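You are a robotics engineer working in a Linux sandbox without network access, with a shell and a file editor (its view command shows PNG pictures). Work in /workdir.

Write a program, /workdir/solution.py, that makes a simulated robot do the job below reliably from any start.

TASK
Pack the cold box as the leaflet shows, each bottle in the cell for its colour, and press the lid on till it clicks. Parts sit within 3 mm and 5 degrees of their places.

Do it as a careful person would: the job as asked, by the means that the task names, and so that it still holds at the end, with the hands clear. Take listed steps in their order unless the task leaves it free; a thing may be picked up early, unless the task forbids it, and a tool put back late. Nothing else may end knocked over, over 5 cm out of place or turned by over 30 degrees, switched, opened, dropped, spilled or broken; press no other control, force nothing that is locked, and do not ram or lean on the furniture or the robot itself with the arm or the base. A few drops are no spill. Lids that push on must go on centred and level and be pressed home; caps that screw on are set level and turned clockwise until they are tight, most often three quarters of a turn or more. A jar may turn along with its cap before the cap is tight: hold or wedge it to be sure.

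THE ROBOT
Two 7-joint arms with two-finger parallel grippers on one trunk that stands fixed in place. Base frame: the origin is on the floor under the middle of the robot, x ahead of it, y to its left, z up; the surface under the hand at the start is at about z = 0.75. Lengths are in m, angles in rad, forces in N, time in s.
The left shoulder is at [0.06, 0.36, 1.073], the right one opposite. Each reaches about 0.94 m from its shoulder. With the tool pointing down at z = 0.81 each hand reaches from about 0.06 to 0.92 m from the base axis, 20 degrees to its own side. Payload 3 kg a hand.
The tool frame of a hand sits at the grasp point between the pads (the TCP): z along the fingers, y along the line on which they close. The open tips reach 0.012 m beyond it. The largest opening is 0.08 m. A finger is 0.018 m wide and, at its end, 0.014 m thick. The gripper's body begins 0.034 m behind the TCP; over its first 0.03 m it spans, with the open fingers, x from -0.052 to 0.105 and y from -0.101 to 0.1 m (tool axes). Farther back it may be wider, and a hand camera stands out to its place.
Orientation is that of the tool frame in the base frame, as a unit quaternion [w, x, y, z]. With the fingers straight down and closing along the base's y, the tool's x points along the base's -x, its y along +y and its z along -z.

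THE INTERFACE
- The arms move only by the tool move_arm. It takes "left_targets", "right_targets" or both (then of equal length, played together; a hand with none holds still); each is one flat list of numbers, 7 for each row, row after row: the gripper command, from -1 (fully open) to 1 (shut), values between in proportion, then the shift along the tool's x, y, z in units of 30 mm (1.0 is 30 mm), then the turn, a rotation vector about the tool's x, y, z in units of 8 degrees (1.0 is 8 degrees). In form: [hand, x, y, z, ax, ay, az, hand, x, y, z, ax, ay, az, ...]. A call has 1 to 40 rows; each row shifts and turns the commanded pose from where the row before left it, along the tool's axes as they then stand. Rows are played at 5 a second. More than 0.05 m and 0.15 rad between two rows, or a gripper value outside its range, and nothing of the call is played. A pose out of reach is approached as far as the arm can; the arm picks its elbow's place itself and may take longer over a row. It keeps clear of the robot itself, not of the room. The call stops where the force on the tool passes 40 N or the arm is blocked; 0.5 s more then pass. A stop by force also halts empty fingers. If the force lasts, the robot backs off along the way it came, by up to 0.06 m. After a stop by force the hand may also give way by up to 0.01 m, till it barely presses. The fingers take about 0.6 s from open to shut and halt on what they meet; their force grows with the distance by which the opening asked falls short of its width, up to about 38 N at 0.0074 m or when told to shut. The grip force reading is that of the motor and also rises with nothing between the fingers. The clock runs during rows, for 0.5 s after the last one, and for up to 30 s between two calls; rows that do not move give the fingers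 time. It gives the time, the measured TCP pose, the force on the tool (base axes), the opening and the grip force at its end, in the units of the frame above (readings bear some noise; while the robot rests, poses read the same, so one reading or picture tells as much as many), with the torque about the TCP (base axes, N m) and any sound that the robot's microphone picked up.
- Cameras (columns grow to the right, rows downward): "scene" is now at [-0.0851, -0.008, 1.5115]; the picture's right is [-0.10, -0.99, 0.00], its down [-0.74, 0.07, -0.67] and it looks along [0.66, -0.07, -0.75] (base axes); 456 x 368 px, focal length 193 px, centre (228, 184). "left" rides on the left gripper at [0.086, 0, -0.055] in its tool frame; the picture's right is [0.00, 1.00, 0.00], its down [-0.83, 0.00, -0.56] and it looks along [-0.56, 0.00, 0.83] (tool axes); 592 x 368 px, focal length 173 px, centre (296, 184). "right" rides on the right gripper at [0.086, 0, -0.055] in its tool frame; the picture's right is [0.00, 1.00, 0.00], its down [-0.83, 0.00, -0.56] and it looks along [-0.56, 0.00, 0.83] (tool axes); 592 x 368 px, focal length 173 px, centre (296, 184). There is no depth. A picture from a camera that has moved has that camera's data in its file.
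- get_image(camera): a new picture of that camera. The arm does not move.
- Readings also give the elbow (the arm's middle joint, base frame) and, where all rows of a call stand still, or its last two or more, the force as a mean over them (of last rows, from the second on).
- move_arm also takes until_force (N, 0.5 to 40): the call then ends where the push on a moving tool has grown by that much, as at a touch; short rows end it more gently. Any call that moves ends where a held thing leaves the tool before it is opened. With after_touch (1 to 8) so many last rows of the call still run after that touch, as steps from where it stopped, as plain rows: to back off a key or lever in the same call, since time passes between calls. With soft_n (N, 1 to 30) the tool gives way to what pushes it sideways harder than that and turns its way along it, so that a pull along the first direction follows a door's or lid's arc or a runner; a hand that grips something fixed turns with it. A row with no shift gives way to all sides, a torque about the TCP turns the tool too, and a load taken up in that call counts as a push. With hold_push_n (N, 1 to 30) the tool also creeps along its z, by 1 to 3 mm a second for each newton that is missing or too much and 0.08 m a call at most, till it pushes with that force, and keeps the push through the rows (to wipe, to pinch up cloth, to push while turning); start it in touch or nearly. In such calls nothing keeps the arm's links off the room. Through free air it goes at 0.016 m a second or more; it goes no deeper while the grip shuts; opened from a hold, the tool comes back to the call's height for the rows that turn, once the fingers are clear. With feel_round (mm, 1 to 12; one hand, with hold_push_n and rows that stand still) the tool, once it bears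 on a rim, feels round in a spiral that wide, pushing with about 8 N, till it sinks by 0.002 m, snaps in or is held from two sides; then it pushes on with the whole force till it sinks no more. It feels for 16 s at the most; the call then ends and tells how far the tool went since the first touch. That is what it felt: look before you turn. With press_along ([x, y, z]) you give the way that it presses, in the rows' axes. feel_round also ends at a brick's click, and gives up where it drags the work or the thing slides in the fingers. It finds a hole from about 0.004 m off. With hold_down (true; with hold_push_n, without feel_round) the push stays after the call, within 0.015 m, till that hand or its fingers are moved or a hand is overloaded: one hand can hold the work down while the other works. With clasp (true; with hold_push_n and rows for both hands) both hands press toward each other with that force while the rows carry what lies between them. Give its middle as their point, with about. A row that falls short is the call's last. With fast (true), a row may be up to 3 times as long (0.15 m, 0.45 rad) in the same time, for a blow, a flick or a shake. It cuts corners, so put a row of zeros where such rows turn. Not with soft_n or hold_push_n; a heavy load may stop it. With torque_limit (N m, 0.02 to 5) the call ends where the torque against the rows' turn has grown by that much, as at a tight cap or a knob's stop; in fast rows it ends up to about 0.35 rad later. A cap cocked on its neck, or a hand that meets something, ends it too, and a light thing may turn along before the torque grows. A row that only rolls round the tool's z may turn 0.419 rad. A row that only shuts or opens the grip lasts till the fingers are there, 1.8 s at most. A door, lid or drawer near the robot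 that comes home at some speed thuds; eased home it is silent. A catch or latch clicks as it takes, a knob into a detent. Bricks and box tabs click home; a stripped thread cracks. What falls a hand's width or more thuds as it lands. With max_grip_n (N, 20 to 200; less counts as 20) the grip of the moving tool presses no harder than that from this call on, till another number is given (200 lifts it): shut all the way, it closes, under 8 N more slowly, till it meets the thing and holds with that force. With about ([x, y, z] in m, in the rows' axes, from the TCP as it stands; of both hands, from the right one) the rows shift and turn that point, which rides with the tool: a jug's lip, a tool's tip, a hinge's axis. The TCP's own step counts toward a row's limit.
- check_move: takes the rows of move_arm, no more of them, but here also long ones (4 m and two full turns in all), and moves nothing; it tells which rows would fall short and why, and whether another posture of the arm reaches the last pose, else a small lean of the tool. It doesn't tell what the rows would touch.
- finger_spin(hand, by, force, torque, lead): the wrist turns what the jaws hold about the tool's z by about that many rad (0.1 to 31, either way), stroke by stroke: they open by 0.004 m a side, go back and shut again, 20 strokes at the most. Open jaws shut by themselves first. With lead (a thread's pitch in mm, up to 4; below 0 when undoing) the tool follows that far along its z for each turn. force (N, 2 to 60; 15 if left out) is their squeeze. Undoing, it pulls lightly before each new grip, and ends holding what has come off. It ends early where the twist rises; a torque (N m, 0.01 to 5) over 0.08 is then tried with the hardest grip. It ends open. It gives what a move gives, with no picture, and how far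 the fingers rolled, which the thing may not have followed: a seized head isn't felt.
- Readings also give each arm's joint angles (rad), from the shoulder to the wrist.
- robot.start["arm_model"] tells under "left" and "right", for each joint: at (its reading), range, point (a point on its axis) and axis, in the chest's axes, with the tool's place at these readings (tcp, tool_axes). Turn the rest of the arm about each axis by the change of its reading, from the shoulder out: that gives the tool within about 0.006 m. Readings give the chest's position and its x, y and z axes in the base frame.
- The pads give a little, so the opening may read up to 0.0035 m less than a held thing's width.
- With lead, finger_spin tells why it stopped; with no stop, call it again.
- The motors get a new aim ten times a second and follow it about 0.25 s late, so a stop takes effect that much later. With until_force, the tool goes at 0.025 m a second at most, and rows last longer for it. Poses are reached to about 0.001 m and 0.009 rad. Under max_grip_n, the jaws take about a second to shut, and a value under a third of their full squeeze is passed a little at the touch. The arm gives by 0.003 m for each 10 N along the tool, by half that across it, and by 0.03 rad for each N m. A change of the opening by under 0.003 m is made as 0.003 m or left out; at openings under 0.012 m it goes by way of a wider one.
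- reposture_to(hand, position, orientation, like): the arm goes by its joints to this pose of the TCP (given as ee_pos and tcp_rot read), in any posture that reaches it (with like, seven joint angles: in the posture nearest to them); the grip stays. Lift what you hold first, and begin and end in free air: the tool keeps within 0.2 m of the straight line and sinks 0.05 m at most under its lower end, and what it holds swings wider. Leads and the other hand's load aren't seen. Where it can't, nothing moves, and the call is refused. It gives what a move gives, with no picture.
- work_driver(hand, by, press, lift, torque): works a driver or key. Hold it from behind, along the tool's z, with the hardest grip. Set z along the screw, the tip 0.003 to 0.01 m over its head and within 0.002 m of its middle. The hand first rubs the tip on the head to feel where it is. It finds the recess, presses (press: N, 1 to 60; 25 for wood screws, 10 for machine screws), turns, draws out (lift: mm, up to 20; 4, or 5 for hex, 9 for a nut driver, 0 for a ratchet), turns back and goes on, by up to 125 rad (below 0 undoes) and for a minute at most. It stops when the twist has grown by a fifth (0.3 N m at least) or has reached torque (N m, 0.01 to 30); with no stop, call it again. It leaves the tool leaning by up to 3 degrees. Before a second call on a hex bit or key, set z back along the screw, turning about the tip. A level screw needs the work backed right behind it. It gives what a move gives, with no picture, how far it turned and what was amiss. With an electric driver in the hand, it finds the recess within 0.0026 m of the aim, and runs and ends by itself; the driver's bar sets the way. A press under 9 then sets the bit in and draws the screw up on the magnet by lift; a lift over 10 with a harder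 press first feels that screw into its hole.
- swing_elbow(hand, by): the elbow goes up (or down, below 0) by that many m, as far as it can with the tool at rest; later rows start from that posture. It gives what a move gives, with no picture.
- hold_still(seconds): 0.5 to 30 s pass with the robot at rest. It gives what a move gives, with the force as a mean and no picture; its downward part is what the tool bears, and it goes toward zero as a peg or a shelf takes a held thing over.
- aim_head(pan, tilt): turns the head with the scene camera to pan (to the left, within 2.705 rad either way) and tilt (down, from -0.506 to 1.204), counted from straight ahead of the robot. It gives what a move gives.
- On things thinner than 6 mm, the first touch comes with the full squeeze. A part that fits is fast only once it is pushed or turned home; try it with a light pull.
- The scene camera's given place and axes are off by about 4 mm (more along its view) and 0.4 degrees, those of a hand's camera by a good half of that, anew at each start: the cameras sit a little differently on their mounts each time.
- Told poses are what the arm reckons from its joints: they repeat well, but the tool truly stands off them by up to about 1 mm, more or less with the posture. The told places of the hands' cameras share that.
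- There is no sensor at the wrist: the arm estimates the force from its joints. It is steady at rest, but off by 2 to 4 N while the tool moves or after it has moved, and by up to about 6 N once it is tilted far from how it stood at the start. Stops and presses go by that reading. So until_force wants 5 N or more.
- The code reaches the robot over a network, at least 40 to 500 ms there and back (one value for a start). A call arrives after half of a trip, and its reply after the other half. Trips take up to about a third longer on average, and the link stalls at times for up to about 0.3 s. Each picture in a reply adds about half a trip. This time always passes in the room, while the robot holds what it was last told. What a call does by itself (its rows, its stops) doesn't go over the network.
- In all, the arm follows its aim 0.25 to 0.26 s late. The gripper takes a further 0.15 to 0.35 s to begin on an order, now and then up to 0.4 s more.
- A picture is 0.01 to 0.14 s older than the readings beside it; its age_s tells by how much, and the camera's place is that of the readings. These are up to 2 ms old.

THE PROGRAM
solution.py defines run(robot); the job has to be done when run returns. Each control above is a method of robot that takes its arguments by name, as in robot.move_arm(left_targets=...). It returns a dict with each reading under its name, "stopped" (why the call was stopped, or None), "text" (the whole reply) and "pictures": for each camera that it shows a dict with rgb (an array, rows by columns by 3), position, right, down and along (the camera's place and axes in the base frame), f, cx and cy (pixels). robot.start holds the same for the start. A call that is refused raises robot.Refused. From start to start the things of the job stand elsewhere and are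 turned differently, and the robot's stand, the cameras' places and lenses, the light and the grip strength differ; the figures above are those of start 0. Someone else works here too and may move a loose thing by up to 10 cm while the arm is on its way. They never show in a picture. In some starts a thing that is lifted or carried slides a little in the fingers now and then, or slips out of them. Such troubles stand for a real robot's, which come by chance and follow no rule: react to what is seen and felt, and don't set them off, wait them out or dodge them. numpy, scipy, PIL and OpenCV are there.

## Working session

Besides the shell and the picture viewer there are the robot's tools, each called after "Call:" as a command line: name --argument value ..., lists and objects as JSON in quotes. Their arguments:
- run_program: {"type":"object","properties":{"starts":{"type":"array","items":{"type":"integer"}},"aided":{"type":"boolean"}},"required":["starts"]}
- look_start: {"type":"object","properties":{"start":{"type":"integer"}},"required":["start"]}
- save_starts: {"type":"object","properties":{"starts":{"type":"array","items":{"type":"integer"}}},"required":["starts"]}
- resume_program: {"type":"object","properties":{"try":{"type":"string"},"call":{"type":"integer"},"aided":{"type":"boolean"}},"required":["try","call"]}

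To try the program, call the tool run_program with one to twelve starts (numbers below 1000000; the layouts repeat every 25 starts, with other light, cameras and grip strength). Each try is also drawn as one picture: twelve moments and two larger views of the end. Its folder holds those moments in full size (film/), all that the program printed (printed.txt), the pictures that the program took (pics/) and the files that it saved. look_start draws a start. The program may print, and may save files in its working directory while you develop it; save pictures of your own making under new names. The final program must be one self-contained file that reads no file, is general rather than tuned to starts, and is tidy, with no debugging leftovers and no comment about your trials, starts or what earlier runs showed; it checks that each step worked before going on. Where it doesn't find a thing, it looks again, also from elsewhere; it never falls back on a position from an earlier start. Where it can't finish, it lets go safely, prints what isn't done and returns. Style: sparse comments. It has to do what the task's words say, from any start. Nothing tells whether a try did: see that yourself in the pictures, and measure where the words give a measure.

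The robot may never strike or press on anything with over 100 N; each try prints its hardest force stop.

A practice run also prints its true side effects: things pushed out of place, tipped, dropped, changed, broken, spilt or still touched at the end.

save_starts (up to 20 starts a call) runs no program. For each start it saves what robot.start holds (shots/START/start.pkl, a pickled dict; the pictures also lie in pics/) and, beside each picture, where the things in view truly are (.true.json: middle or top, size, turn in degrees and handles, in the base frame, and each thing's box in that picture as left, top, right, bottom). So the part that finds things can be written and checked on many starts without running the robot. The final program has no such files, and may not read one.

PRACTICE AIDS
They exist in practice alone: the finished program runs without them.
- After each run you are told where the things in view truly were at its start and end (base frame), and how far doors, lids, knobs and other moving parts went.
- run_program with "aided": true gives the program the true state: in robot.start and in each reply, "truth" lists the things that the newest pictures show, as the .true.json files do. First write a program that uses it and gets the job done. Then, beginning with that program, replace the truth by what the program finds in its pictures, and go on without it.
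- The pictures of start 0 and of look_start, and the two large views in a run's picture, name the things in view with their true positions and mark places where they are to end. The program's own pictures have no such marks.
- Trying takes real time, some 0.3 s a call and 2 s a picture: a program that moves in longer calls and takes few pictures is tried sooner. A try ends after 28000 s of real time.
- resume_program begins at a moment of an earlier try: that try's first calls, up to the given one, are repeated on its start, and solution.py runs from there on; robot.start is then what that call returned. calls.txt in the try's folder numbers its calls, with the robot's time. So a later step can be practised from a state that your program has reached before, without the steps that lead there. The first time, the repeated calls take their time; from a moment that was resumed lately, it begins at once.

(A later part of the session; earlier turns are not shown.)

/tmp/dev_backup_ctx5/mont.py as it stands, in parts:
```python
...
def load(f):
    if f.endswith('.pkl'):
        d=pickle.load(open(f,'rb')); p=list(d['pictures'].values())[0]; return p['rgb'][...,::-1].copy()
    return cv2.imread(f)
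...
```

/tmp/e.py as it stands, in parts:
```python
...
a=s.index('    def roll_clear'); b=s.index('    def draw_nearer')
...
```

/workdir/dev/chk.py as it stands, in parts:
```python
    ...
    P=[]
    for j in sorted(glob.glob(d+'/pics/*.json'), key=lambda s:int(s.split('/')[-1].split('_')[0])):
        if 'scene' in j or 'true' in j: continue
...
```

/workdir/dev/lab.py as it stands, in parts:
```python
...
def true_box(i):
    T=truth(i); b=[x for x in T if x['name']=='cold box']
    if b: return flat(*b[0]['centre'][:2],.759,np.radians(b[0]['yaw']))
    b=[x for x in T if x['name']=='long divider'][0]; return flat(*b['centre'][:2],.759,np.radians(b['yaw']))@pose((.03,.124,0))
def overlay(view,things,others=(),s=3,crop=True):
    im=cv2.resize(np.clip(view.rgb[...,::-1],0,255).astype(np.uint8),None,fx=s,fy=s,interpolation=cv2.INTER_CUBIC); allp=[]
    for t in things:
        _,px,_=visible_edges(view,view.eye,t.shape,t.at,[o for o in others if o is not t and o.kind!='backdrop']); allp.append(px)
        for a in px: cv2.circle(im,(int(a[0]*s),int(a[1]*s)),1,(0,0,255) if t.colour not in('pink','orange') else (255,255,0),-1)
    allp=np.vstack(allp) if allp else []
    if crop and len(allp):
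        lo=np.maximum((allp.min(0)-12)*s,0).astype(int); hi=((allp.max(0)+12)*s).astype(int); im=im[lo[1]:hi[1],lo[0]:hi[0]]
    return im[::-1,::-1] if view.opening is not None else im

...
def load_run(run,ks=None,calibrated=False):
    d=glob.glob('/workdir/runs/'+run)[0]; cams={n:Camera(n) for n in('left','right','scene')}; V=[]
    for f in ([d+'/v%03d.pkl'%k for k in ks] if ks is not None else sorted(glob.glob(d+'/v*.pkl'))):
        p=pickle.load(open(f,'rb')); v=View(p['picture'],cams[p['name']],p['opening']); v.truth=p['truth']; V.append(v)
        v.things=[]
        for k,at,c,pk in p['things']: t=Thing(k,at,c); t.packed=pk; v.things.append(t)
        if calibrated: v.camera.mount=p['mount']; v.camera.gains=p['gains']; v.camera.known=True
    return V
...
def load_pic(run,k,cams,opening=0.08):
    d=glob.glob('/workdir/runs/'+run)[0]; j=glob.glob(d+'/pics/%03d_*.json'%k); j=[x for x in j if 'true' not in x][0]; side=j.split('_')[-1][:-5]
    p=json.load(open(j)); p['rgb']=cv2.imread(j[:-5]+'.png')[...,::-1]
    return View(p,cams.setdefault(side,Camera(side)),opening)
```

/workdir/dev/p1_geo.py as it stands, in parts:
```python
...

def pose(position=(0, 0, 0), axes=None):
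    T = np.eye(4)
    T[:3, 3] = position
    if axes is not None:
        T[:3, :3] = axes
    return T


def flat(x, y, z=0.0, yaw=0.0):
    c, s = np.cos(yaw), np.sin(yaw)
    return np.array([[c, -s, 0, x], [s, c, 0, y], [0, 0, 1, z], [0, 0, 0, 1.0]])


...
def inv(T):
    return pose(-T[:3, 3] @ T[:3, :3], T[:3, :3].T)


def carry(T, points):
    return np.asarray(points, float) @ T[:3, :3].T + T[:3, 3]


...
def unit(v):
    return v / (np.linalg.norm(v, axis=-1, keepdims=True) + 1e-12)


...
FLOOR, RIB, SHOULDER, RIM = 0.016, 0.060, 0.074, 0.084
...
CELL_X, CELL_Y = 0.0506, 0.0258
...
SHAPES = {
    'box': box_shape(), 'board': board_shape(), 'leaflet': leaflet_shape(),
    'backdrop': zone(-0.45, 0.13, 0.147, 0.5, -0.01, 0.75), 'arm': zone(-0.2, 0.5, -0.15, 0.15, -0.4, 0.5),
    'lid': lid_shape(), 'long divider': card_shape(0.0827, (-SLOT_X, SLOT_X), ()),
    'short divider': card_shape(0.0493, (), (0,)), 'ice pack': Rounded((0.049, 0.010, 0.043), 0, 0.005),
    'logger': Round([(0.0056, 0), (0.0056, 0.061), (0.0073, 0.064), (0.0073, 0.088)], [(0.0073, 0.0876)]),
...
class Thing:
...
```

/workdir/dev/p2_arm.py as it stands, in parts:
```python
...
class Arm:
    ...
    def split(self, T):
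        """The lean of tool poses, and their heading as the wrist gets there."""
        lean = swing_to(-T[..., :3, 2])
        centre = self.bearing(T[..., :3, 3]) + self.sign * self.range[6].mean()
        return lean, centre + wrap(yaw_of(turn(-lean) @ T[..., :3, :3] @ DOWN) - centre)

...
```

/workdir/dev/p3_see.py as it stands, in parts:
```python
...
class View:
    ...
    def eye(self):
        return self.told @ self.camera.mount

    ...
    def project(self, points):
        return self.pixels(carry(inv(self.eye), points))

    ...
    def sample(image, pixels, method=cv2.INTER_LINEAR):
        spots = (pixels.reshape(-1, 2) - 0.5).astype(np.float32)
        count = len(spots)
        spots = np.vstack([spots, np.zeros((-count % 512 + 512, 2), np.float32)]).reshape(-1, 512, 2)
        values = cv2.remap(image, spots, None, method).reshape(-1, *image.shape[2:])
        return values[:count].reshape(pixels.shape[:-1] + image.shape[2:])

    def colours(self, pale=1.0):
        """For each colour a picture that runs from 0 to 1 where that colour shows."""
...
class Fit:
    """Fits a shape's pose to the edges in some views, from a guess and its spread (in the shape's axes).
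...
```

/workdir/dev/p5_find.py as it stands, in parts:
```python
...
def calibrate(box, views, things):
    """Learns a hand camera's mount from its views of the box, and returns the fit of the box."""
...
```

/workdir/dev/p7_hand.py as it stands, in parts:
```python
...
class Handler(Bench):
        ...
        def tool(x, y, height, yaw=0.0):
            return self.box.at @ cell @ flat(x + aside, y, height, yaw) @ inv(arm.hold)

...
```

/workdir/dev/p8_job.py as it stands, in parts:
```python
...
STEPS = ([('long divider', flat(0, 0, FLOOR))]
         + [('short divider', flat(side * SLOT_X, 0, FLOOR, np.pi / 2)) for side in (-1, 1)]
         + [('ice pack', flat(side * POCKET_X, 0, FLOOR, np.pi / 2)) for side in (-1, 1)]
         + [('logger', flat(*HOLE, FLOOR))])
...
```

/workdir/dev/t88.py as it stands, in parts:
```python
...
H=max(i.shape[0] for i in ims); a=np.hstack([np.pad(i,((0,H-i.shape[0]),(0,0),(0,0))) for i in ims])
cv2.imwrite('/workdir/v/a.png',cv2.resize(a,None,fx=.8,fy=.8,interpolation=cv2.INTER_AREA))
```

Call:
run_program --starts '[199,200,201,202,203,204,205,206,207,208,209,210]'

```text
start 199: the program ran to its end; ended at 711 s after 320 calls; force stops 0; side effects: none; picture: runs/075_start199/film.png
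truly, at the start (base frame, m): long divider middle [0.672, 0.077, 0.787], turned -135.0 degrees; short divider middle [0.679, 0.163, 0.787], turned -135.0 degrees; short divider middle [0.587, 0.071, 0.787], turned -135.0 degrees; ice pack middle [0.469, -0.094, 0.802], turned -135.0 degrees; ice pack middle [0.412, -0.151, 0.802], turned -135.0 degrees; pink yoghurt bottle middle [0.573, -0.255, 0.805], turned -135.0 degrees; yellow yoghurt bottle middle [0.438, -0.257, 0.805], turned -11.0 degrees; green yoghurt bottle middle [0.583, -0.125, 0.805], turned -40.0 degrees; yellow yoghurt bottle middle [0.626, -0.202, 0.805], turned -135.0 degrees; green yoghurt bottle middle [0.417, -0.353, 0.771], turned 134.0 degrees; pink yoghurt bottle middle [0.339, -0.175, 0.805], turned -128.0 degrees; temperature logger middle [0.54, -0.037, 0.803], turned -135.0 degrees; cold box lid middle [0.91, 0.21, 0.795], turned 135.0 degrees; cold box leaflet middle [0.651, -0.443, 0.883], turned -136.0 degrees; packing board middle [0.695, 0.012, 0.767], turned -135.0 degrees; cold box middle [0.739, -0.032, 0.801], turned -135.0 degrees
truly, at the end (base frame, m): cold box lid middle [0.739, -0.033, 0.869], turned -135.0 degrees; cold box leaflet middle [0.651, -0.443, 0.883], turned -136.0 degrees
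The box is packed and shut.

start 200: the program ran to its end; ended at 754 s after 353 calls; force stops 0; side effects: none; picture: runs/075_start200/film.png
truly, at the start (base frame, m): long divider middle [0.672, 0.148, 0.787], turned -135.0 degrees; short divider middle [0.679, 0.233, 0.787], turned -135.0 degrees; short divider middle [0.587, 0.142, 0.787], turned -135.0 degrees; ice pack middle [0.469, -0.023, 0.802], turned -135.0 degrees; ice pack middle [0.412, -0.08, 0.802], turned -135.0 degrees; pink yoghurt bottle middle [0.531, -0.285, 0.805], turned 46.0 degrees; yellow yoghurt bottle middle [0.392, -0.272, 0.771], turned -47.0 degrees; green yoghurt bottle middle [0.621, -0.109, 0.805], turned -3.0 degrees; yellow yoghurt bottle middle [0.62, -0.269, 0.796], turned -132.0 degrees; green yoghurt bottle middle [0.417, -0.336, 0.796], turned 30.0 degrees; pink yoghurt bottle middle [0.518, -0.129, 0.805], turned -135.0 degrees; temperature logger middle [0.54, 0.033, 0.803], turned -135.0 degrees; cold box lid middle [0.953, 0.33, 0.795], turned 4.0 degrees; cold box leaflet middle [0.659, -0.373, 0.883], turned -135.0 degrees; cold box middle [0.739, 0.039, 0.801], turned -135.0 degrees; packing board middle [0.695, 0.083, 0.767], turned -135.0 degrees
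truly, at the end (base frame, m): cold box lid middle [0.74, 0.039, 0.869], turned 45.0 degrees; cold box leaflet middle [0.659, -0.373, 0.883], turned -135.0 degrees
Trying again: the yellow bottle did not come up.
The box is packed and shut.

start 201: the program ran to its end; ended at 530 s after 298 calls; force stops 0; side effects: none; picture: runs/075_start201/film.png
truly, at the start (base frame, m): long divider middle [0.421, 0.48, 0.787], turned -90.0 degrees; short divider middle [0.365, 0.545, 0.787], turned -90.0 degrees; short divider middle [0.365, 0.415, 0.787], turned -90.0 degrees; ice pack middle [0.398, 0.215, 0.802], turned -90.0 degrees; ice pack middle [0.398, 0.135, 0.802], turned -90.0 degrees; pink yoghurt bottle middle [0.603, 0.009, 0.796], turned -171.0 degrees; yellow yoghurt bottle middle [0.569, 0.172, 0.805], turned 2.0 degrees; green yoghurt bottle middle [0.493, 0.198, 0.805], turned -84.0 degrees; yellow yoghurt bottle middle [0.586, 0.25, 0.805], turned -90.0 degrees; green yoghurt bottle middle [0.586, 0.1, 0.805], turned -90.0 degrees; pink yoghurt bottle middle [0.419, 0.062, 0.805], turned 99.0 degrees; temperature logger middle [0.408, 0.305, 0.803], turned -90.0 degrees; cold box lid middle [0.468, 0.782, 0.795], turned 94.0 degrees; cold box middle [0.545, 0.45, 0.801], turned -90.0 degrees; packing board middle [0.483, 0.45, 0.767], turned -90.0 degrees; woven sack middle [0.841, 0.555, 1.122]
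truly, at the end (base frame, m): cold box lid middle [0.546, 0.449, 0.869], turned 90.0 degrees; cold box middle [0.546, 0.449, 0.801], turned -90.0 degrees; packing board middle [0.483, 0.45, 0.767], turned -90.0 degrees
The box is packed and shut.

start 202: the program ran to its end; ended at 721 s after 336 calls; force stops 0; side effects: none; picture: runs/075_start202/film.png
truly, at the start (base frame, m): long divider middle [0.743, 0.148, 0.787], turned -135.0 degrees; short divider middle [0.75, 0.233, 0.787], turned -135.0 degrees; short divider middle [0.658, 0.141, 0.787], turned -135.0 degrees; ice pack middle [0.54, -0.023, 0.802], turned -135.0 degrees; ice pack middle [0.483, -0.08, 0.802], turned -135.0 degrees; pink yoghurt bottle middle [0.667, -0.202, 0.805], turned 78.0 degrees; yellow yoghurt bottle middle [0.585, -0.136, 0.805], turned -133.0 degrees; green yoghurt bottle middle [0.408, -0.087, 0.805], turned 170.0 degrees; yellow yoghurt bottle middle [0.734, -0.148, 0.805], turned 36.0 degrees; green yoghurt bottle middle [0.599, -0.274, 0.805], turned -135.0 degrees; pink yoghurt bottle middle [0.624, -0.059, 0.805], turned 39.0 degrees; temperature logger middle [0.61, 0.033, 0.803], turned -135.0 degrees; cold box lid middle [0.964, 0.318, 0.795], turned -95.0 degrees; cold box leaflet middle [0.736, -0.375, 0.883], turned -135.0 degrees
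truly, at the end (base frame, m): cold box lid middle [0.809, 0.038, 0.869], turned -135.0 degrees
The box is packed and shut.

start 203: the program ran to its end; ended at 803 s after 358 calls; force stops 0; side effects: none; picture: runs/075_start203/film.png
truly, at the start (base frame, m): long divider middle [0.672, 0.148, 0.787], turned -135.0 degrees; short divider middle [0.679, 0.233, 0.787], turned -135.0 degrees; short divider middle [0.587, 0.142, 0.787], turned -135.0 degrees; ice pack middle [0.469, -0.023, 0.802], turned -135.0 degrees; ice pack middle [0.412, -0.08, 0.802], turned -135.0 degrees; pink yoghurt bottle middle [0.638, -0.247, 0.795], turned -43.0 degrees; yellow yoghurt bottle middle [0.408, -0.177, 0.805], turned -59.0 degrees; green yoghurt bottle middle [0.571, -0.076, 0.805], turned -135.0 degrees; yellow yoghurt bottle middle [0.636, -0.142, 0.805], turned -9.0 degrees; green yoghurt bottle middle [0.432, -0.332, 0.796], turned 59.0 degrees; pink yoghurt bottle middle [0.348, -0.116, 0.805], turned -117.0 degrees; temperature logger middle [0.54, 0.033, 0.803], turned -135.0 degrees; cold box lid middle [0.937, 0.337, 0.795], turned 32.0 degrees; cold box leaflet middle [0.659, -0.373, 0.883], turned -135.0 degrees; packing board middle [0.695, 0.083, 0.767], turned -135.0 degrees; cold box middle [0.739, 0.039, 0.801], turned -135.0 degrees
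truly, at the end (base frame, m): cold box lid middle [0.74, 0.039, 0.869], turned 45.0 degrees; cold box leaflet middle [0.659, -0.373, 0.883], turned -135.0 degrees
Trying again: the left hand did not get through (stopped in row 8 (left hand): the held thing left the tool; the commanded pose is now the measured one).
The box is packed and shut.

start 204: the program ran to its end; ended at 624 s after 311 calls; force stops 0; side effects: none; picture: runs/075_start204/film.png
truly, at the start (base frame, m): long divider middle [0.371, 0.53, 0.787], turned -90.0 degrees; short divider middle [0.315, 0.595, 0.787], turned -90.0 degrees; short divider middle [0.315, 0.465, 0.787], turned -90.0 degrees; ice pack middle [0.348, 0.265, 0.802], turned -90.0 degrees; ice pack middle [0.348, 0.185, 0.802], turned -90.0 degrees; pink yoghurt bottle middle [0.569, 0.236, 0.805], turned 55.0 degrees; yellow yoghurt bottle middle [0.455, 0.043, 0.771], turned 178.0 degrees; green yoghurt bottle middle [0.397, 0.047, 0.771], turned 2.0 degrees; yellow yoghurt bottle middle [0.536, 0.3, 0.805], turned -90.0 degrees; green yoghurt bottle middle [0.544, 0.042, 0.771], turned -1.0 degrees; pink yoghurt bottle middle [0.289, 0.125, 0.805], turned 95.0 degrees; temperature logger middle [0.358, 0.355, 0.803], turned -90.0 degrees; cold box lid middle [0.447, 0.816, 0.795], turned 171.0 degrees; packing board middle [0.433, 0.5, 0.767], turned -90.0 degrees; cold box middle [0.495, 0.5, 0.801], turned -90.0 degrees; cold box leaflet middle [0.73, 0.152, 0.883], turned -90.0 degrees
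truly, at the end (base frame, m): cold box lid middle [0.496, 0.499, 0.869], turned -90.0 degrees; cold box middle [0.496, 0.499, 0.801], turned -90.0 degrees; packing board middle [0.433, 0.5, 0.767], turned -90.0 degrees; woven sack middle [0.792, 0.605, 1.122]
The box is packed and shut.

start 205: the program ran to its end; ended at 721 s after 360 calls; force stops 0; side effects: none; picture: runs/075_start205/film.png
truly, at the start (base frame, m): long divider middle [0.672, 0.218, 0.787], turned -135.0 degrees; short divider middle [0.679, 0.304, 0.787], turned -135.0 degrees; short divider middle [0.587, 0.212, 0.787], turned -135.0 degrees; ice pack middle [0.469, 0.047, 0.802], turned -135.0 degrees; ice pack middle [0.412, -0.009, 0.802], turned -135.0 degrees; pink yoghurt bottle middle [0.573, -0.114, 0.805], turned -135.0 degrees; yellow yoghurt bottle middle [0.449, -0.148, 0.805], turned -171.0 degrees; green yoghurt bottle middle [0.491, 0.151, 0.805], turned 46.0 degrees; yellow yoghurt bottle middle [0.668, -0.153, 0.796], turned -128.0 degrees; green yoghurt bottle middle [0.495, -0.243, 0.796], turned -128.0 degrees; pink yoghurt bottle middle [0.518, -0.059, 0.805], turned -135.0 degrees; temperature logger middle [0.54, 0.104, 0.803], turned -135.0 degrees; cold box lid middle [0.96, 0.338, 0.795], turned -123.0 degrees; cold box leaflet middle [0.659, -0.303, 0.883], turned -135.0 degrees; packing board middle [0.695, 0.153, 0.767], turned -135.0 degrees; cold box middle [0.739, 0.11, 0.801], turned -135.0 degrees
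truly, at the end (base frame, m): cold box lid middle [0.74, 0.11, 0.869], turned 45.0 degrees
Trying again: the fingers did not get down to the yellow bottle.
The box is packed and shut.

start 206: the program ran to its end; ended at 786 s after 379 calls; force stops 0; side effects: none; picture: runs/075_start206/film.png
truly, at the start (base frame, m): long divider middle [0.708, 0.042, 0.787], turned -135.0 degrees; short divider middle [0.714, 0.127, 0.787], turned -135.0 degrees; short divider middle [0.622, 0.035, 0.787], turned -135.0 degrees; ice pack middle [0.504, -0.129, 0.802], turned -135.0 degrees; ice pack middle [0.448, -0.186, 0.802], turned -135.0 degrees; pink yoghurt bottle middle [0.609, -0.291, 0.805], turned -135.0 degrees; yellow yoghurt bottle middle [0.457, -0.286, 0.805], turned 127.0 degrees; green yoghurt bottle middle [0.614, -0.16, 0.805], turned 169.0 degrees; yellow yoghurt bottle middle [0.662, -0.237, 0.805], turned -135.0 degrees; green yoghurt bottle middle [0.707, -0.337, 0.793], turned -133.0 degrees; pink yoghurt bottle middle [0.559, -0.244, 0.805], turned -17.0 degrees; temperature logger middle [0.575, -0.073, 0.803], turned -135.0 degrees; cold box lid middle [0.921, 0.168, 0.795], turned -45.0 degrees; cold box leaflet middle [0.702, -0.494, 0.883], turned -135.0 degrees; packing board middle [0.73, -0.023, 0.767], turned -135.0 degrees; cold box middle [0.774, -0.067, 0.801], turned -135.0 degrees
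truly, at the end (base frame, m): cold box lid middle [0.774, -0.066, 0.869], turned -135.0 degrees; cold box leaflet middle [0.702, -0.494, 0.883], turned -135.0 degrees
Trying again: the ice pack did not come up.
Trying again: the right hand did not get through (stopped in row 3 (right hand): the held thing left the tool; the commanded pose is now the measured one).
The box is packed and shut.

start 207: the program ran to its end; ended at 705 s after 341 calls; force stops 0; side effects: none; picture: runs/075_start207/film.png
truly, at the start (base frame, m): long divider middle [0.672, 0.077, 0.787], turned -135.0 degrees; short divider middle [0.679, 0.163, 0.787], turned -135.0 degrees; short divider middle [0.587, 0.071, 0.787], turned -135.0 degrees; ice pack middle [0.469, -0.094, 0.802], turned -135.0 degrees; ice pack middle [0.412, -0.151, 0.802], turned -135.0 degrees; pink yoghurt bottle middle [0.612, -0.278, 0.805], turned 122.0 degrees; yellow yoghurt bottle middle [0.587, -0.014, 0.805], turned 33.0 degrees; green yoghurt bottle middle [0.568, -0.122, 0.805], turned -29.0 degrees; yellow yoghurt bottle middle [0.46, -0.436, 0.796], turned -153.0 degrees; green yoghurt bottle middle [0.546, -0.317, 0.805], turned -102.0 degrees; pink yoghurt bottle middle [0.482, -0.012, 0.805], turned 46.0 degrees; temperature logger middle [0.54, -0.037, 0.803], turned -135.0 degrees; cold box lid middle [0.931, 0.252, 0.795], turned -20.0 degrees; cold box leaflet middle [0.67, -0.46, 0.883], turned -136.0 degrees; packing board middle [0.695, 0.012, 0.767], turned -135.0 degrees; cold box middle [0.739, -0.032, 0.801], turned -135.0 degrees
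truly, at the end (base frame, m): cold box lid middle [0.739, -0.032, 0.869], turned 45.0 degrees; cold box leaflet middle [0.67, -0.46, 0.883], turned -136.0 degrees
Trying again: the ice pack did not come up.
The box is packed and shut.

start 208: the program ran to its end; ended at 690 s after 334 calls; force stops 0; side effects: none; picture: runs/075_start208/film.png
truly, at the start (base frame, m): long divider middle [0.672, 0.148, 0.787], turned -135.0 degrees; short divider middle [0.679, 0.233, 0.787], turned -135.0 degrees; short divider middle [0.587, 0.142, 0.787], turned -135.0 degrees; ice pack middle [0.469, -0.023, 0.802], turned -135.0 degrees; ice pack middle [0.412, -0.08, 0.802], turned -135.0 degrees; pink yoghurt bottle middle [0.524, -0.261, 0.805], turned 16.0 degrees; yellow yoghurt bottle middle [0.369, -0.252, 0.771], turned -46.0 degrees; green yoghurt bottle middle [0.495, -0.123, 0.805], turned 65.0 degrees; yellow yoghurt bottle middle [0.686, -0.197, 0.794], turned -31.0 degrees; green yoghurt bottle middle [0.46, -0.306, 0.796], turned -145.0 degrees; pink yoghurt bottle middle [0.552, -0.19, 0.805], turned 151.0 degrees; temperature logger middle [0.54, 0.033, 0.803], turned -135.0 degrees; cold box lid middle [0.904, 0.325, 0.795], turned 5.0 degrees; cold box leaflet middle [0.659, -0.374, 0.883], turned -135.0 degrees; packing board middle [0.695, 0.083, 0.767], turned -135.0 degrees; cold box middle [0.739, 0.039, 0.801], turned -135.0 degrees
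truly, at the end (base frame, m): cold box lid middle [0.74, 0.039, 0.869], turned 45.0 degrees; cold box leaflet middle [0.659, -0.374, 0.883], turned -135.0 degrees
The box is packed and shut.

start 209: the program ran to its end; ended at 686 s after 322 calls; force stops 0; side effects: none; picture: runs/075_start209/film.png
truly, at the start (base frame, m): long divider middle [0.672, 0.148, 0.787], turned -135.0 degrees; short divider middle [0.679, 0.233, 0.787], turned -135.0 degrees; short divider middle [0.587, 0.142, 0.787], turned -135.0 degrees; ice pack middle [0.469, -0.023, 0.802], turned -135.0 degrees; ice pack middle [0.412, -0.08, 0.802], turned -135.0 degrees; pink yoghurt bottle middle [0.573, -0.184, 0.805], turned -135.0 degrees; yellow yoghurt bottle middle [0.357, -0.24, 0.771], turned -46.0 degrees; green yoghurt bottle middle [0.359, -0.126, 0.805], turned 82.0 degrees; yellow yoghurt bottle middle [0.627, -0.131, 0.805], turned -135.0 degrees; green yoghurt bottle middle [0.481, -0.305, 0.796], turned -81.0 degrees; pink yoghurt bottle middle [0.535, -0.102, 0.805], turned -34.0 degrees; temperature logger middle [0.54, 0.033, 0.803], turned -135.0 degrees; cold box lid middle [0.892, 0.325, 0.795], turned -160.0 degrees; cold box leaflet middle [0.659, -0.373, 0.883], turned -135.0 degrees; packing board middle [0.695, 0.083, 0.767], turned -135.0 degrees; cold box middle [0.739, 0.039, 0.801], turned -135.0 degrees
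truly, at the end (base frame, m): cold box lid middle [0.739, 0.039, 0.869], turned -135.0 degrees; cold box leaflet middle [0.659, -0.373, 0.883], turned -135.0 degrees
Trying again: the green bottle is not where it was.
The box is packed and shut.

start 210: the program ran to its end; ended at 737 s after 300 calls; force stops 0; side effects: none; picture: runs/075_start210/film.png
truly, at the start (base frame, m): long divider middle [0.521, 0.18, 0.787], turned -90.0 degrees; short divider middle [0.465, 0.245, 0.787], turned -90.0 degrees; short divider middle [0.465, 0.115, 0.787], turned -90.0 degrees; ice pack middle [0.498, -0.085, 0.802], turned -90.0 degrees; ice pack middle [0.498, -0.165, 0.802], turned -90.0 degrees; pink yoghurt bottle middle [0.686, -0.125, 0.805], turned -90.0 degrees; yellow yoghurt bottle middle [0.455, -0.319, 0.771], turned -179.0 degrees; green yoghurt bottle middle [0.608, -0.05, 0.805], turned -90.0 degrees; yellow yoghurt bottle middle [0.686, -0.05, 0.805], turned -90.0 degrees; green yoghurt bottle middle [0.701, -0.33, 0.796], turned 42.0 degrees; pink yoghurt bottle middle [0.661, -0.209, 0.805], turned -179.0 degrees; temperature logger middle [0.508, 0.005, 0.803], turned -90.0 degrees; cold box lid middle [0.639, 0.458, 0.795], turned 104.0 degrees; cold box middle [0.645, 0.15, 0.801], turned -90.0 degrees; packing board middle [0.583, 0.15, 0.767], turned -90.0 degrees; woven sack middle [0.942, 0.255, 1.122]
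truly, at the end (base frame, m): cold box lid middle [0.646, 0.15, 0.869], turned 90.0 degrees
The box is packed and shut.
```

```bash
cd /workdir/dev; cat > meas2.py <<'E'
"""offsets of the packed parts, from the last pictures of the open box (final builds)"""
from lab import *
import lab
lab.VERB=False
CELLS=[(-1,1,'pink'),(0,1,'yellow'),(1,1,'green'),(-1,-1,'yellow'),(0,-1,'green'),(1,-1,'pink')]
tiles=[]
for d in sorted(sum([glob.glob('/workdir/runs/'+g) for g in sys.argv[1:]],[])):
    run=d.split('/')[-1]; n=int(run.split('start')[1]); B=true_box(n); cams={}
    P=sorted([(int(j.split('/')[-1].split('_')[0]),j.split('_')[-1][:-5],json.load(open(j))) for j in glob.glob(d+'/pics/*.json') if 'scene' not in j and 'true' not in j and '/000_' not in j],key=lambda p:p[0])
    base=[Thing('board',B),Thing('backdrop',B)]
    for side in('left','right'):
        ks=[k for k,s,_ in P if s==side][:3]
        if len(ks)==3: calibrate(Thing('box',B),[load_pic(run,k,cams) for k in ks],base)
    def parts(B): return [Thing(k,B@c) for k,c in STEPS]+[Thing('bottle',B@flat(c*CELL_X,r*CELL_Y,FLOOR),col) for c,r,col in CELLS]
    good=[]
    for k,s,p in P[-22:]:
        e=np.array(p['position']); to=carry(B,(0,0,.06))-e
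        if np.linalg.norm(to)>.36 or unit(to)@p['along']<.7: continue
        v=load_pic(run,k,cams,0.04); v.usable*=load_pic(run,k,cams,0.062).usable; T=parts(B)
        sh=[View.sample(v.colours(pale=.88)[t.colour],v.project(carry(t.at,[(0,0,.092),(.008,0,.092),(-.008,0,.092),(0,.008,.092),(0,-.008,.092)]))).mean() for t in T[6:]]
        held=min(np.linalg.norm(carry(inv(T[-1].at),v.tool[:3,3])-(0,0,z)) for z in np.arange(.08,.19,.005))<.012 and View.sample(v.colours(pale=.88)['pink'],v.project(carry(v.tool,[(0,0,0),(0,0,.005)]))).mean()<0
        if sh[-1]>.6 and np.sum(np.array(sh)>.5)>=4: good.append((k,v))
    if not good: print(n,'no picture'); continue
    good=good[-2:]; out=[]; V=[]
    for k,v in good:
        f=Fit(SHAPES['box'],B,(.0015,.0015,.001,.003,.003,.005),[v],base+parts(B),jitter=0)
        v.told=B@inv(f.at)@v.eye@inv(v.camera.mount); V.append(v)
    T=parts(B); box=Thing('box',B); res=[]
    for t in T[3:]:
        o=[x for x in T if x is not t]+[box]+base
        f=Fit(t.shape,t.at,(.003,.003,.002,.02,.02,0 if isinstance(t.shape,Round) else .03),V,o,jitter=0.0002)
        res.append((np.linalg.norm(f.moved[:3])*1e3,np.degrees(np.linalg.norm(f.moved[3:])),f.match,f.count))
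    res=np.array(res)
    print(n,[k for k,_ in good],'mm',res[:,0].round(1),'deg max %.1f'%res[:,1].max(),'match min %.2f n min %d'%(res[:,2].min(),res[:,3].min()),flush=True)
    v=V[-1]; px=v.project(carry(B,SHAPES['box'].hull)); px=np.vstack([px,v.project(carry(B,[(0,.05,.12)]))]); lo=np.clip(px.min(0)-6,0,v.size).astype(int); hi=np.clip(px.max(0)+6,0,v.size).astype(int)
    im=np.clip(v.rgb[lo[1]:hi[1],lo[0]:hi[0]][::-1,::-1,::-1],0,255).astype(np.uint8); s=min(330/im.shape[1],200/im.shape[0]); im=cv2.resize(im,None,fx=s,fy=s,interpolation=cv2.INTER_CUBIC)
    Q=np.zeros((202,332,3),np.uint8); Q[:im.shape[0],:im.shape[1]]=im; cv2.putText(Q,str(n),(3,16),0,.6,(0,0,255),2); tiles.append(Q)
while len(tiles)%4: tiles.append(tiles[0]*0)
cv2.imwrite('/workdir/v/a.png',np.vstack([np.hstack(tiles[i:i+4]) for i in range(0,len(tiles),4)]))
E
time python meas2.py '074_*' '075_*' '073_start178'
```

```text
178 [1004, 1017] mm [0.3 0.5 0.9 2.7 3.1 1.  2.7 2.  3.7] deg max 1.1 match min 0.71 n min 21
187 [298] mm [1.2 1.5 0.1 0.4 0.9 0.5 1.6 2.1 0.9] deg max 1.1 match min 0.71 n min 15
188 [345] mm [0.5 0.7 0.3 0.7 1.3 1.6 1.4 1.1 0.4] deg max 0.7 match min 0.71 n min 19
189 [350] mm [1.5 0.6 0.4 0.5 1.1 0.6 0.6 1.5 1.2] deg max 0.8 match min 0.63 n min 18
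190 [391] mm [0.7 1.7 0.8 0.4 1.3 0.3 1.4 1.6 1.4] deg max 0.9 match min 0.68 n min 21
191 [311] mm [1.5 0.5 0.6 1.4 1.4 1.2 1.4 0.7 1.6] deg max 0.9 match min 0.68 n min 21
192 [315] mm [0.6 0.4 1.1 0.8 0.8 0.5 1.3 1.1 1.6] deg max 0.6 match min 0.56 n min 15
193 [343, 367] mm [0.5 0.5 0.8 0.8 2.1 1.4 1.2 0.5 2.2] deg max 0.8 match min 0.44 n min 26
194 [345] mm [0.7 0.6 0.4 0.6 0.8 0.7 1.4 1.  0.2] deg max 0.9 match min 0.71 n min 19
195 [374] mm [0.6 1.8 0.8 0.2 1.4 0.8 1.5 0.6 1.1] deg max 0.7 match min 0.72 n min 23
196 [489, 499] mm [0.3 0.5 0.7 0.8 0.5 1.9 0.3 0.5 0.8] deg max 0.8 match min 0.82 n min 62
197 [341] mm [1.2 1.5 0.5 0.9 0.9 0.6 0.9 2.  1.5] deg max 1.0 match min 0.65 n min 25
198 [313] mm [1.  0.7 0.8 0.6 1.3 0.9 1.5 2.  1.2] deg max 1.0 match min 0.65 n min 26
199 [327] mm [0.5 0.7 0.2 1.3 1.1 0.6 1.  2.1 1.4] deg max 0.5 match min 0.70 n min 18
200 [361, 371] mm [1.4 0.6 0.5 0.7 0.5 1.1 0.7 0.9 2.8] deg max 0.7 match min 0.39 n min 26
201 [310] mm [0.9 0.2 0.7 1.5 0.8 1.4 1.  0.3 0.8] deg max 0.6 match min 0.74 n min 26
202 [351] mm [1.  0.4 0.2 0.6 1.1 1.1 0.7 0.7 0.8] deg max 0.6 match min 0.67 n min 22
203 [362, 378] mm [0.6 0.9 0.5 1.1 0.8 0.7 1.8 1.1 2.4] deg max 0.8 match min 0.38 n min 25
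204 [325] mm [1.2 0.7 1.  1.4 1.1 0.7 1.1 1.2 0.4] deg max 0.8 match min 0.61 n min 14
205 [378] mm [0.7 0.7 0.8 0.5 0.7 0.6 1.2 0.6 1.1] deg max 0.8 match min 0.75 n min 24
206 [398] mm [0.4 1.1 0.3 0.9 1.  0.5 0.9 0.4 1. ] deg max 0.8 match min 0.66 n min 15
207 [357] mm [0.3 0.7 0.5 0.3 1.  0.3 0.6 1.6 1.6] deg max 0.7 match min 0.63 n min 21
208 [350] mm [0.9 0.6 0.6 0.9 0.4 0.8 0.9 0.5 1.1] deg max 1.1 match min 0.64 n min 25
209 [339] mm [1.1 0.4 0.5 1.3 1.2 0.1 0.9 1.2 0.9] deg max 0.8 match min 0.70 n min 21
210 [318] mm [0.5 0.3 0.3 0.7 0.6 0.9 1.3 0.8 0.4] deg max 0.7 match min 0.56 n min 18
real	1m21.873s
user	1m43.266s
sys	0m1.334s
```

View /workdir/v/a.png

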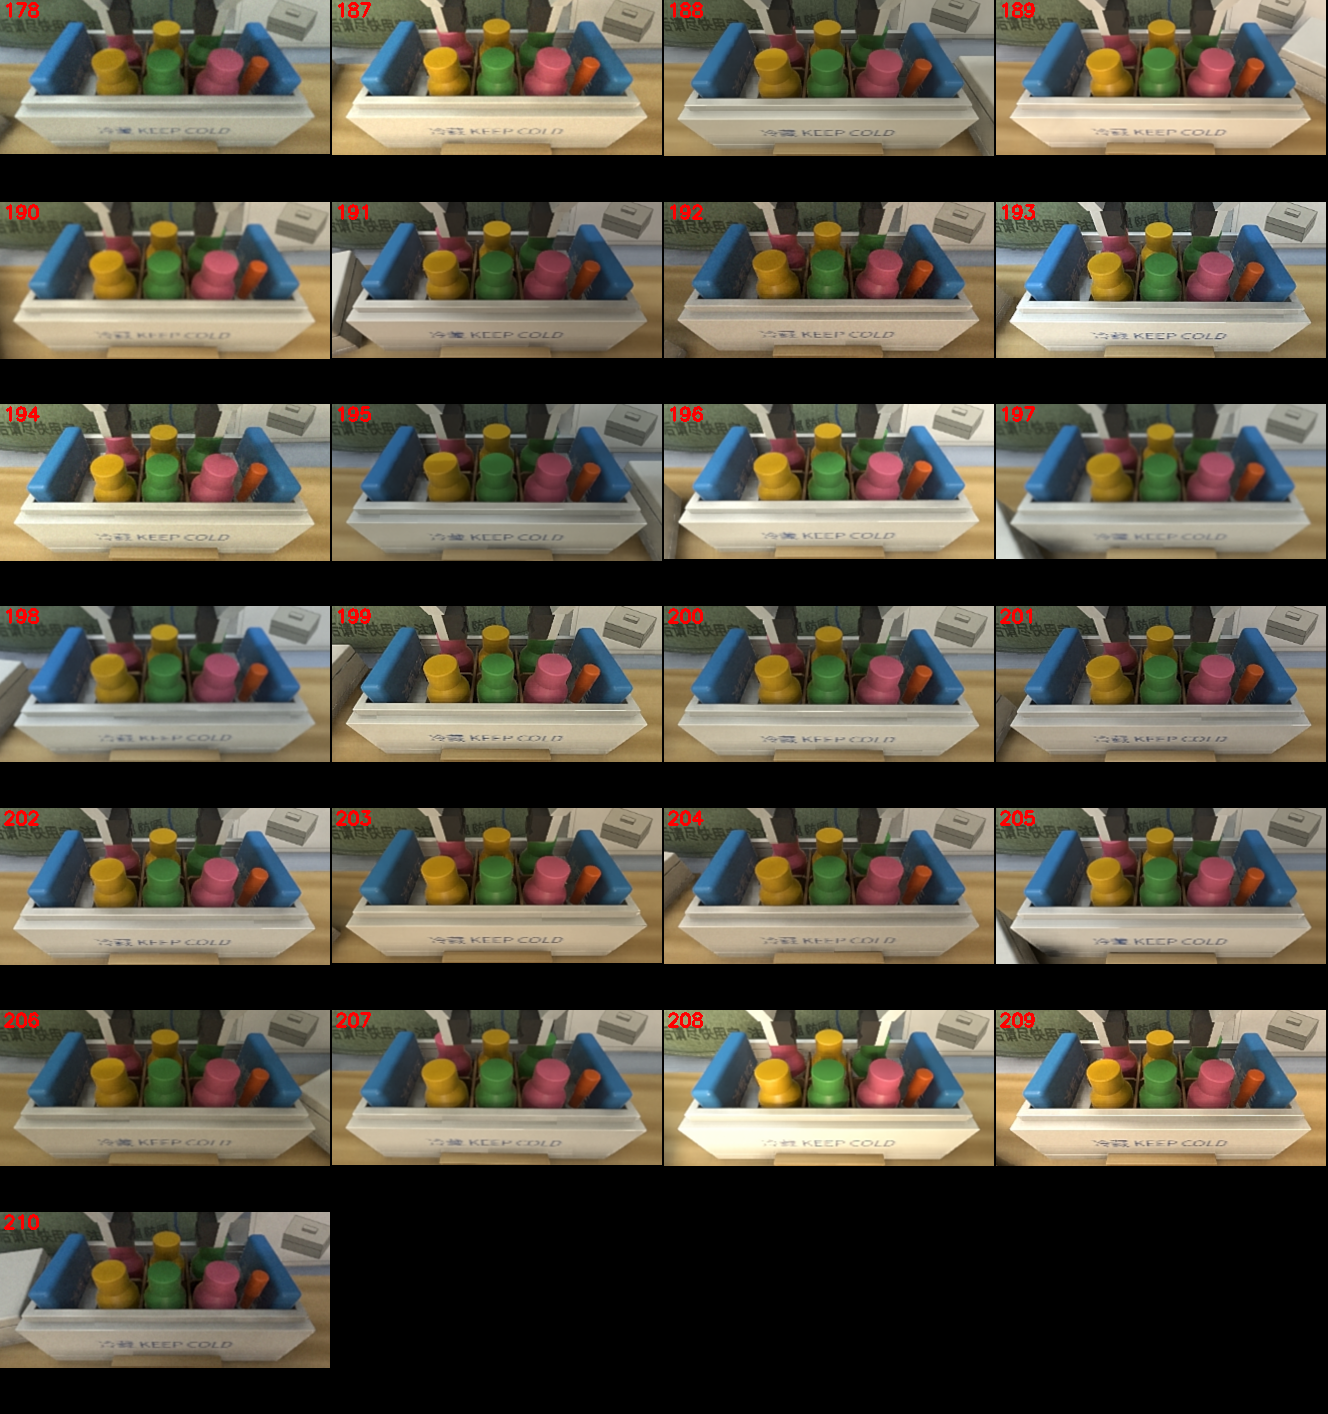

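```bash
cd /workdir/dev; sed -i 's/good=good\[-2:\]/good=good[-1:]/' meas2.py; python meas2.py 074_start193 075_start200 075_start203 '073_*' | cut -c1-130; python chk.py '075_*'
```

```text
175 [354] mm [0.5 0.6 0.6 0.7 1.2 0.2 0.7 0.6 1.4] deg max 0.7 match min 0.73 n min 21
176 [296] mm [0.7 0.7 0.7 1.  1.2 0.6 0.7 0.8 0.6] deg max 0.7 match min 0.58 n min 20
177 [354] mm [0.3 0.6 0.7 0.7 0.4 0.6 1.2 0.4 0.4] deg max 0.4 match min 0.67 n min 15
178 [1017] mm [0.4 0.8 0.7 1.5 2.4 0.3 2.3 1.6 3.9] deg max 1.0 match min 0.64 n min 12
179 [310] mm [1.3 1.2 0.7 1.1 1.2 1.2 0.5 1.  1.6] deg max 0.8 match min 0.68 n min 17
180 [341] mm [0.3 1.2 0.7 1.2 0.5 0.8 1.6 0.5 1.1] deg max 0.9 match min 0.57 n min 20
181 [358] mm [0.7 1.  0.3 0.5 1.3 0.6 1.  1.  0.3] deg max 0.7 match min 0.60 n min 25
182 [306] mm [0.6 1.  0.8 1.  0.5 1.5 0.5 0.9 0.8] deg max 0.7 match min 0.77 n min 26
183 [359] mm [0.9 0.8 0.3 1.3 0.7 0.8 1.3 1.6 2.3] deg max 0.9 match min 0.67 n min 16
184 [323] mm [0.4 0.6 0.6 0.5 0.8 1.2 1.2 0.4 1.5] deg max 0.7 match min 0.67 n min 19
185 [342] mm [0.7 0.6 1.  1.  1.4 0.6 1.8 1.3 1. ] deg max 0.9 match min 0.65 n min 23
186 [346] mm [0.8 1.  0.4 1.1 0.5 0.7 1.3 1.  0.9] deg max 0.6 match min 0.67 n min 18
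193 [367] mm [0.5 0.4 0.4 0.8 1.4 0.3 1.3 0.6 1.3] deg max 0.7 match min 0.74 n min 22
200 [371] mm [1.4 0.6 0.2 0.6 0.7 0.3 0.6 0.8 0.8] deg max 0.7 match min 0.71 n min 20
203 [378] mm [0.6 0.9 0.4 0.4 0.4 1.  1.4 0.9 1. ] deg max 0.5 match min 0.68 n min 14
```

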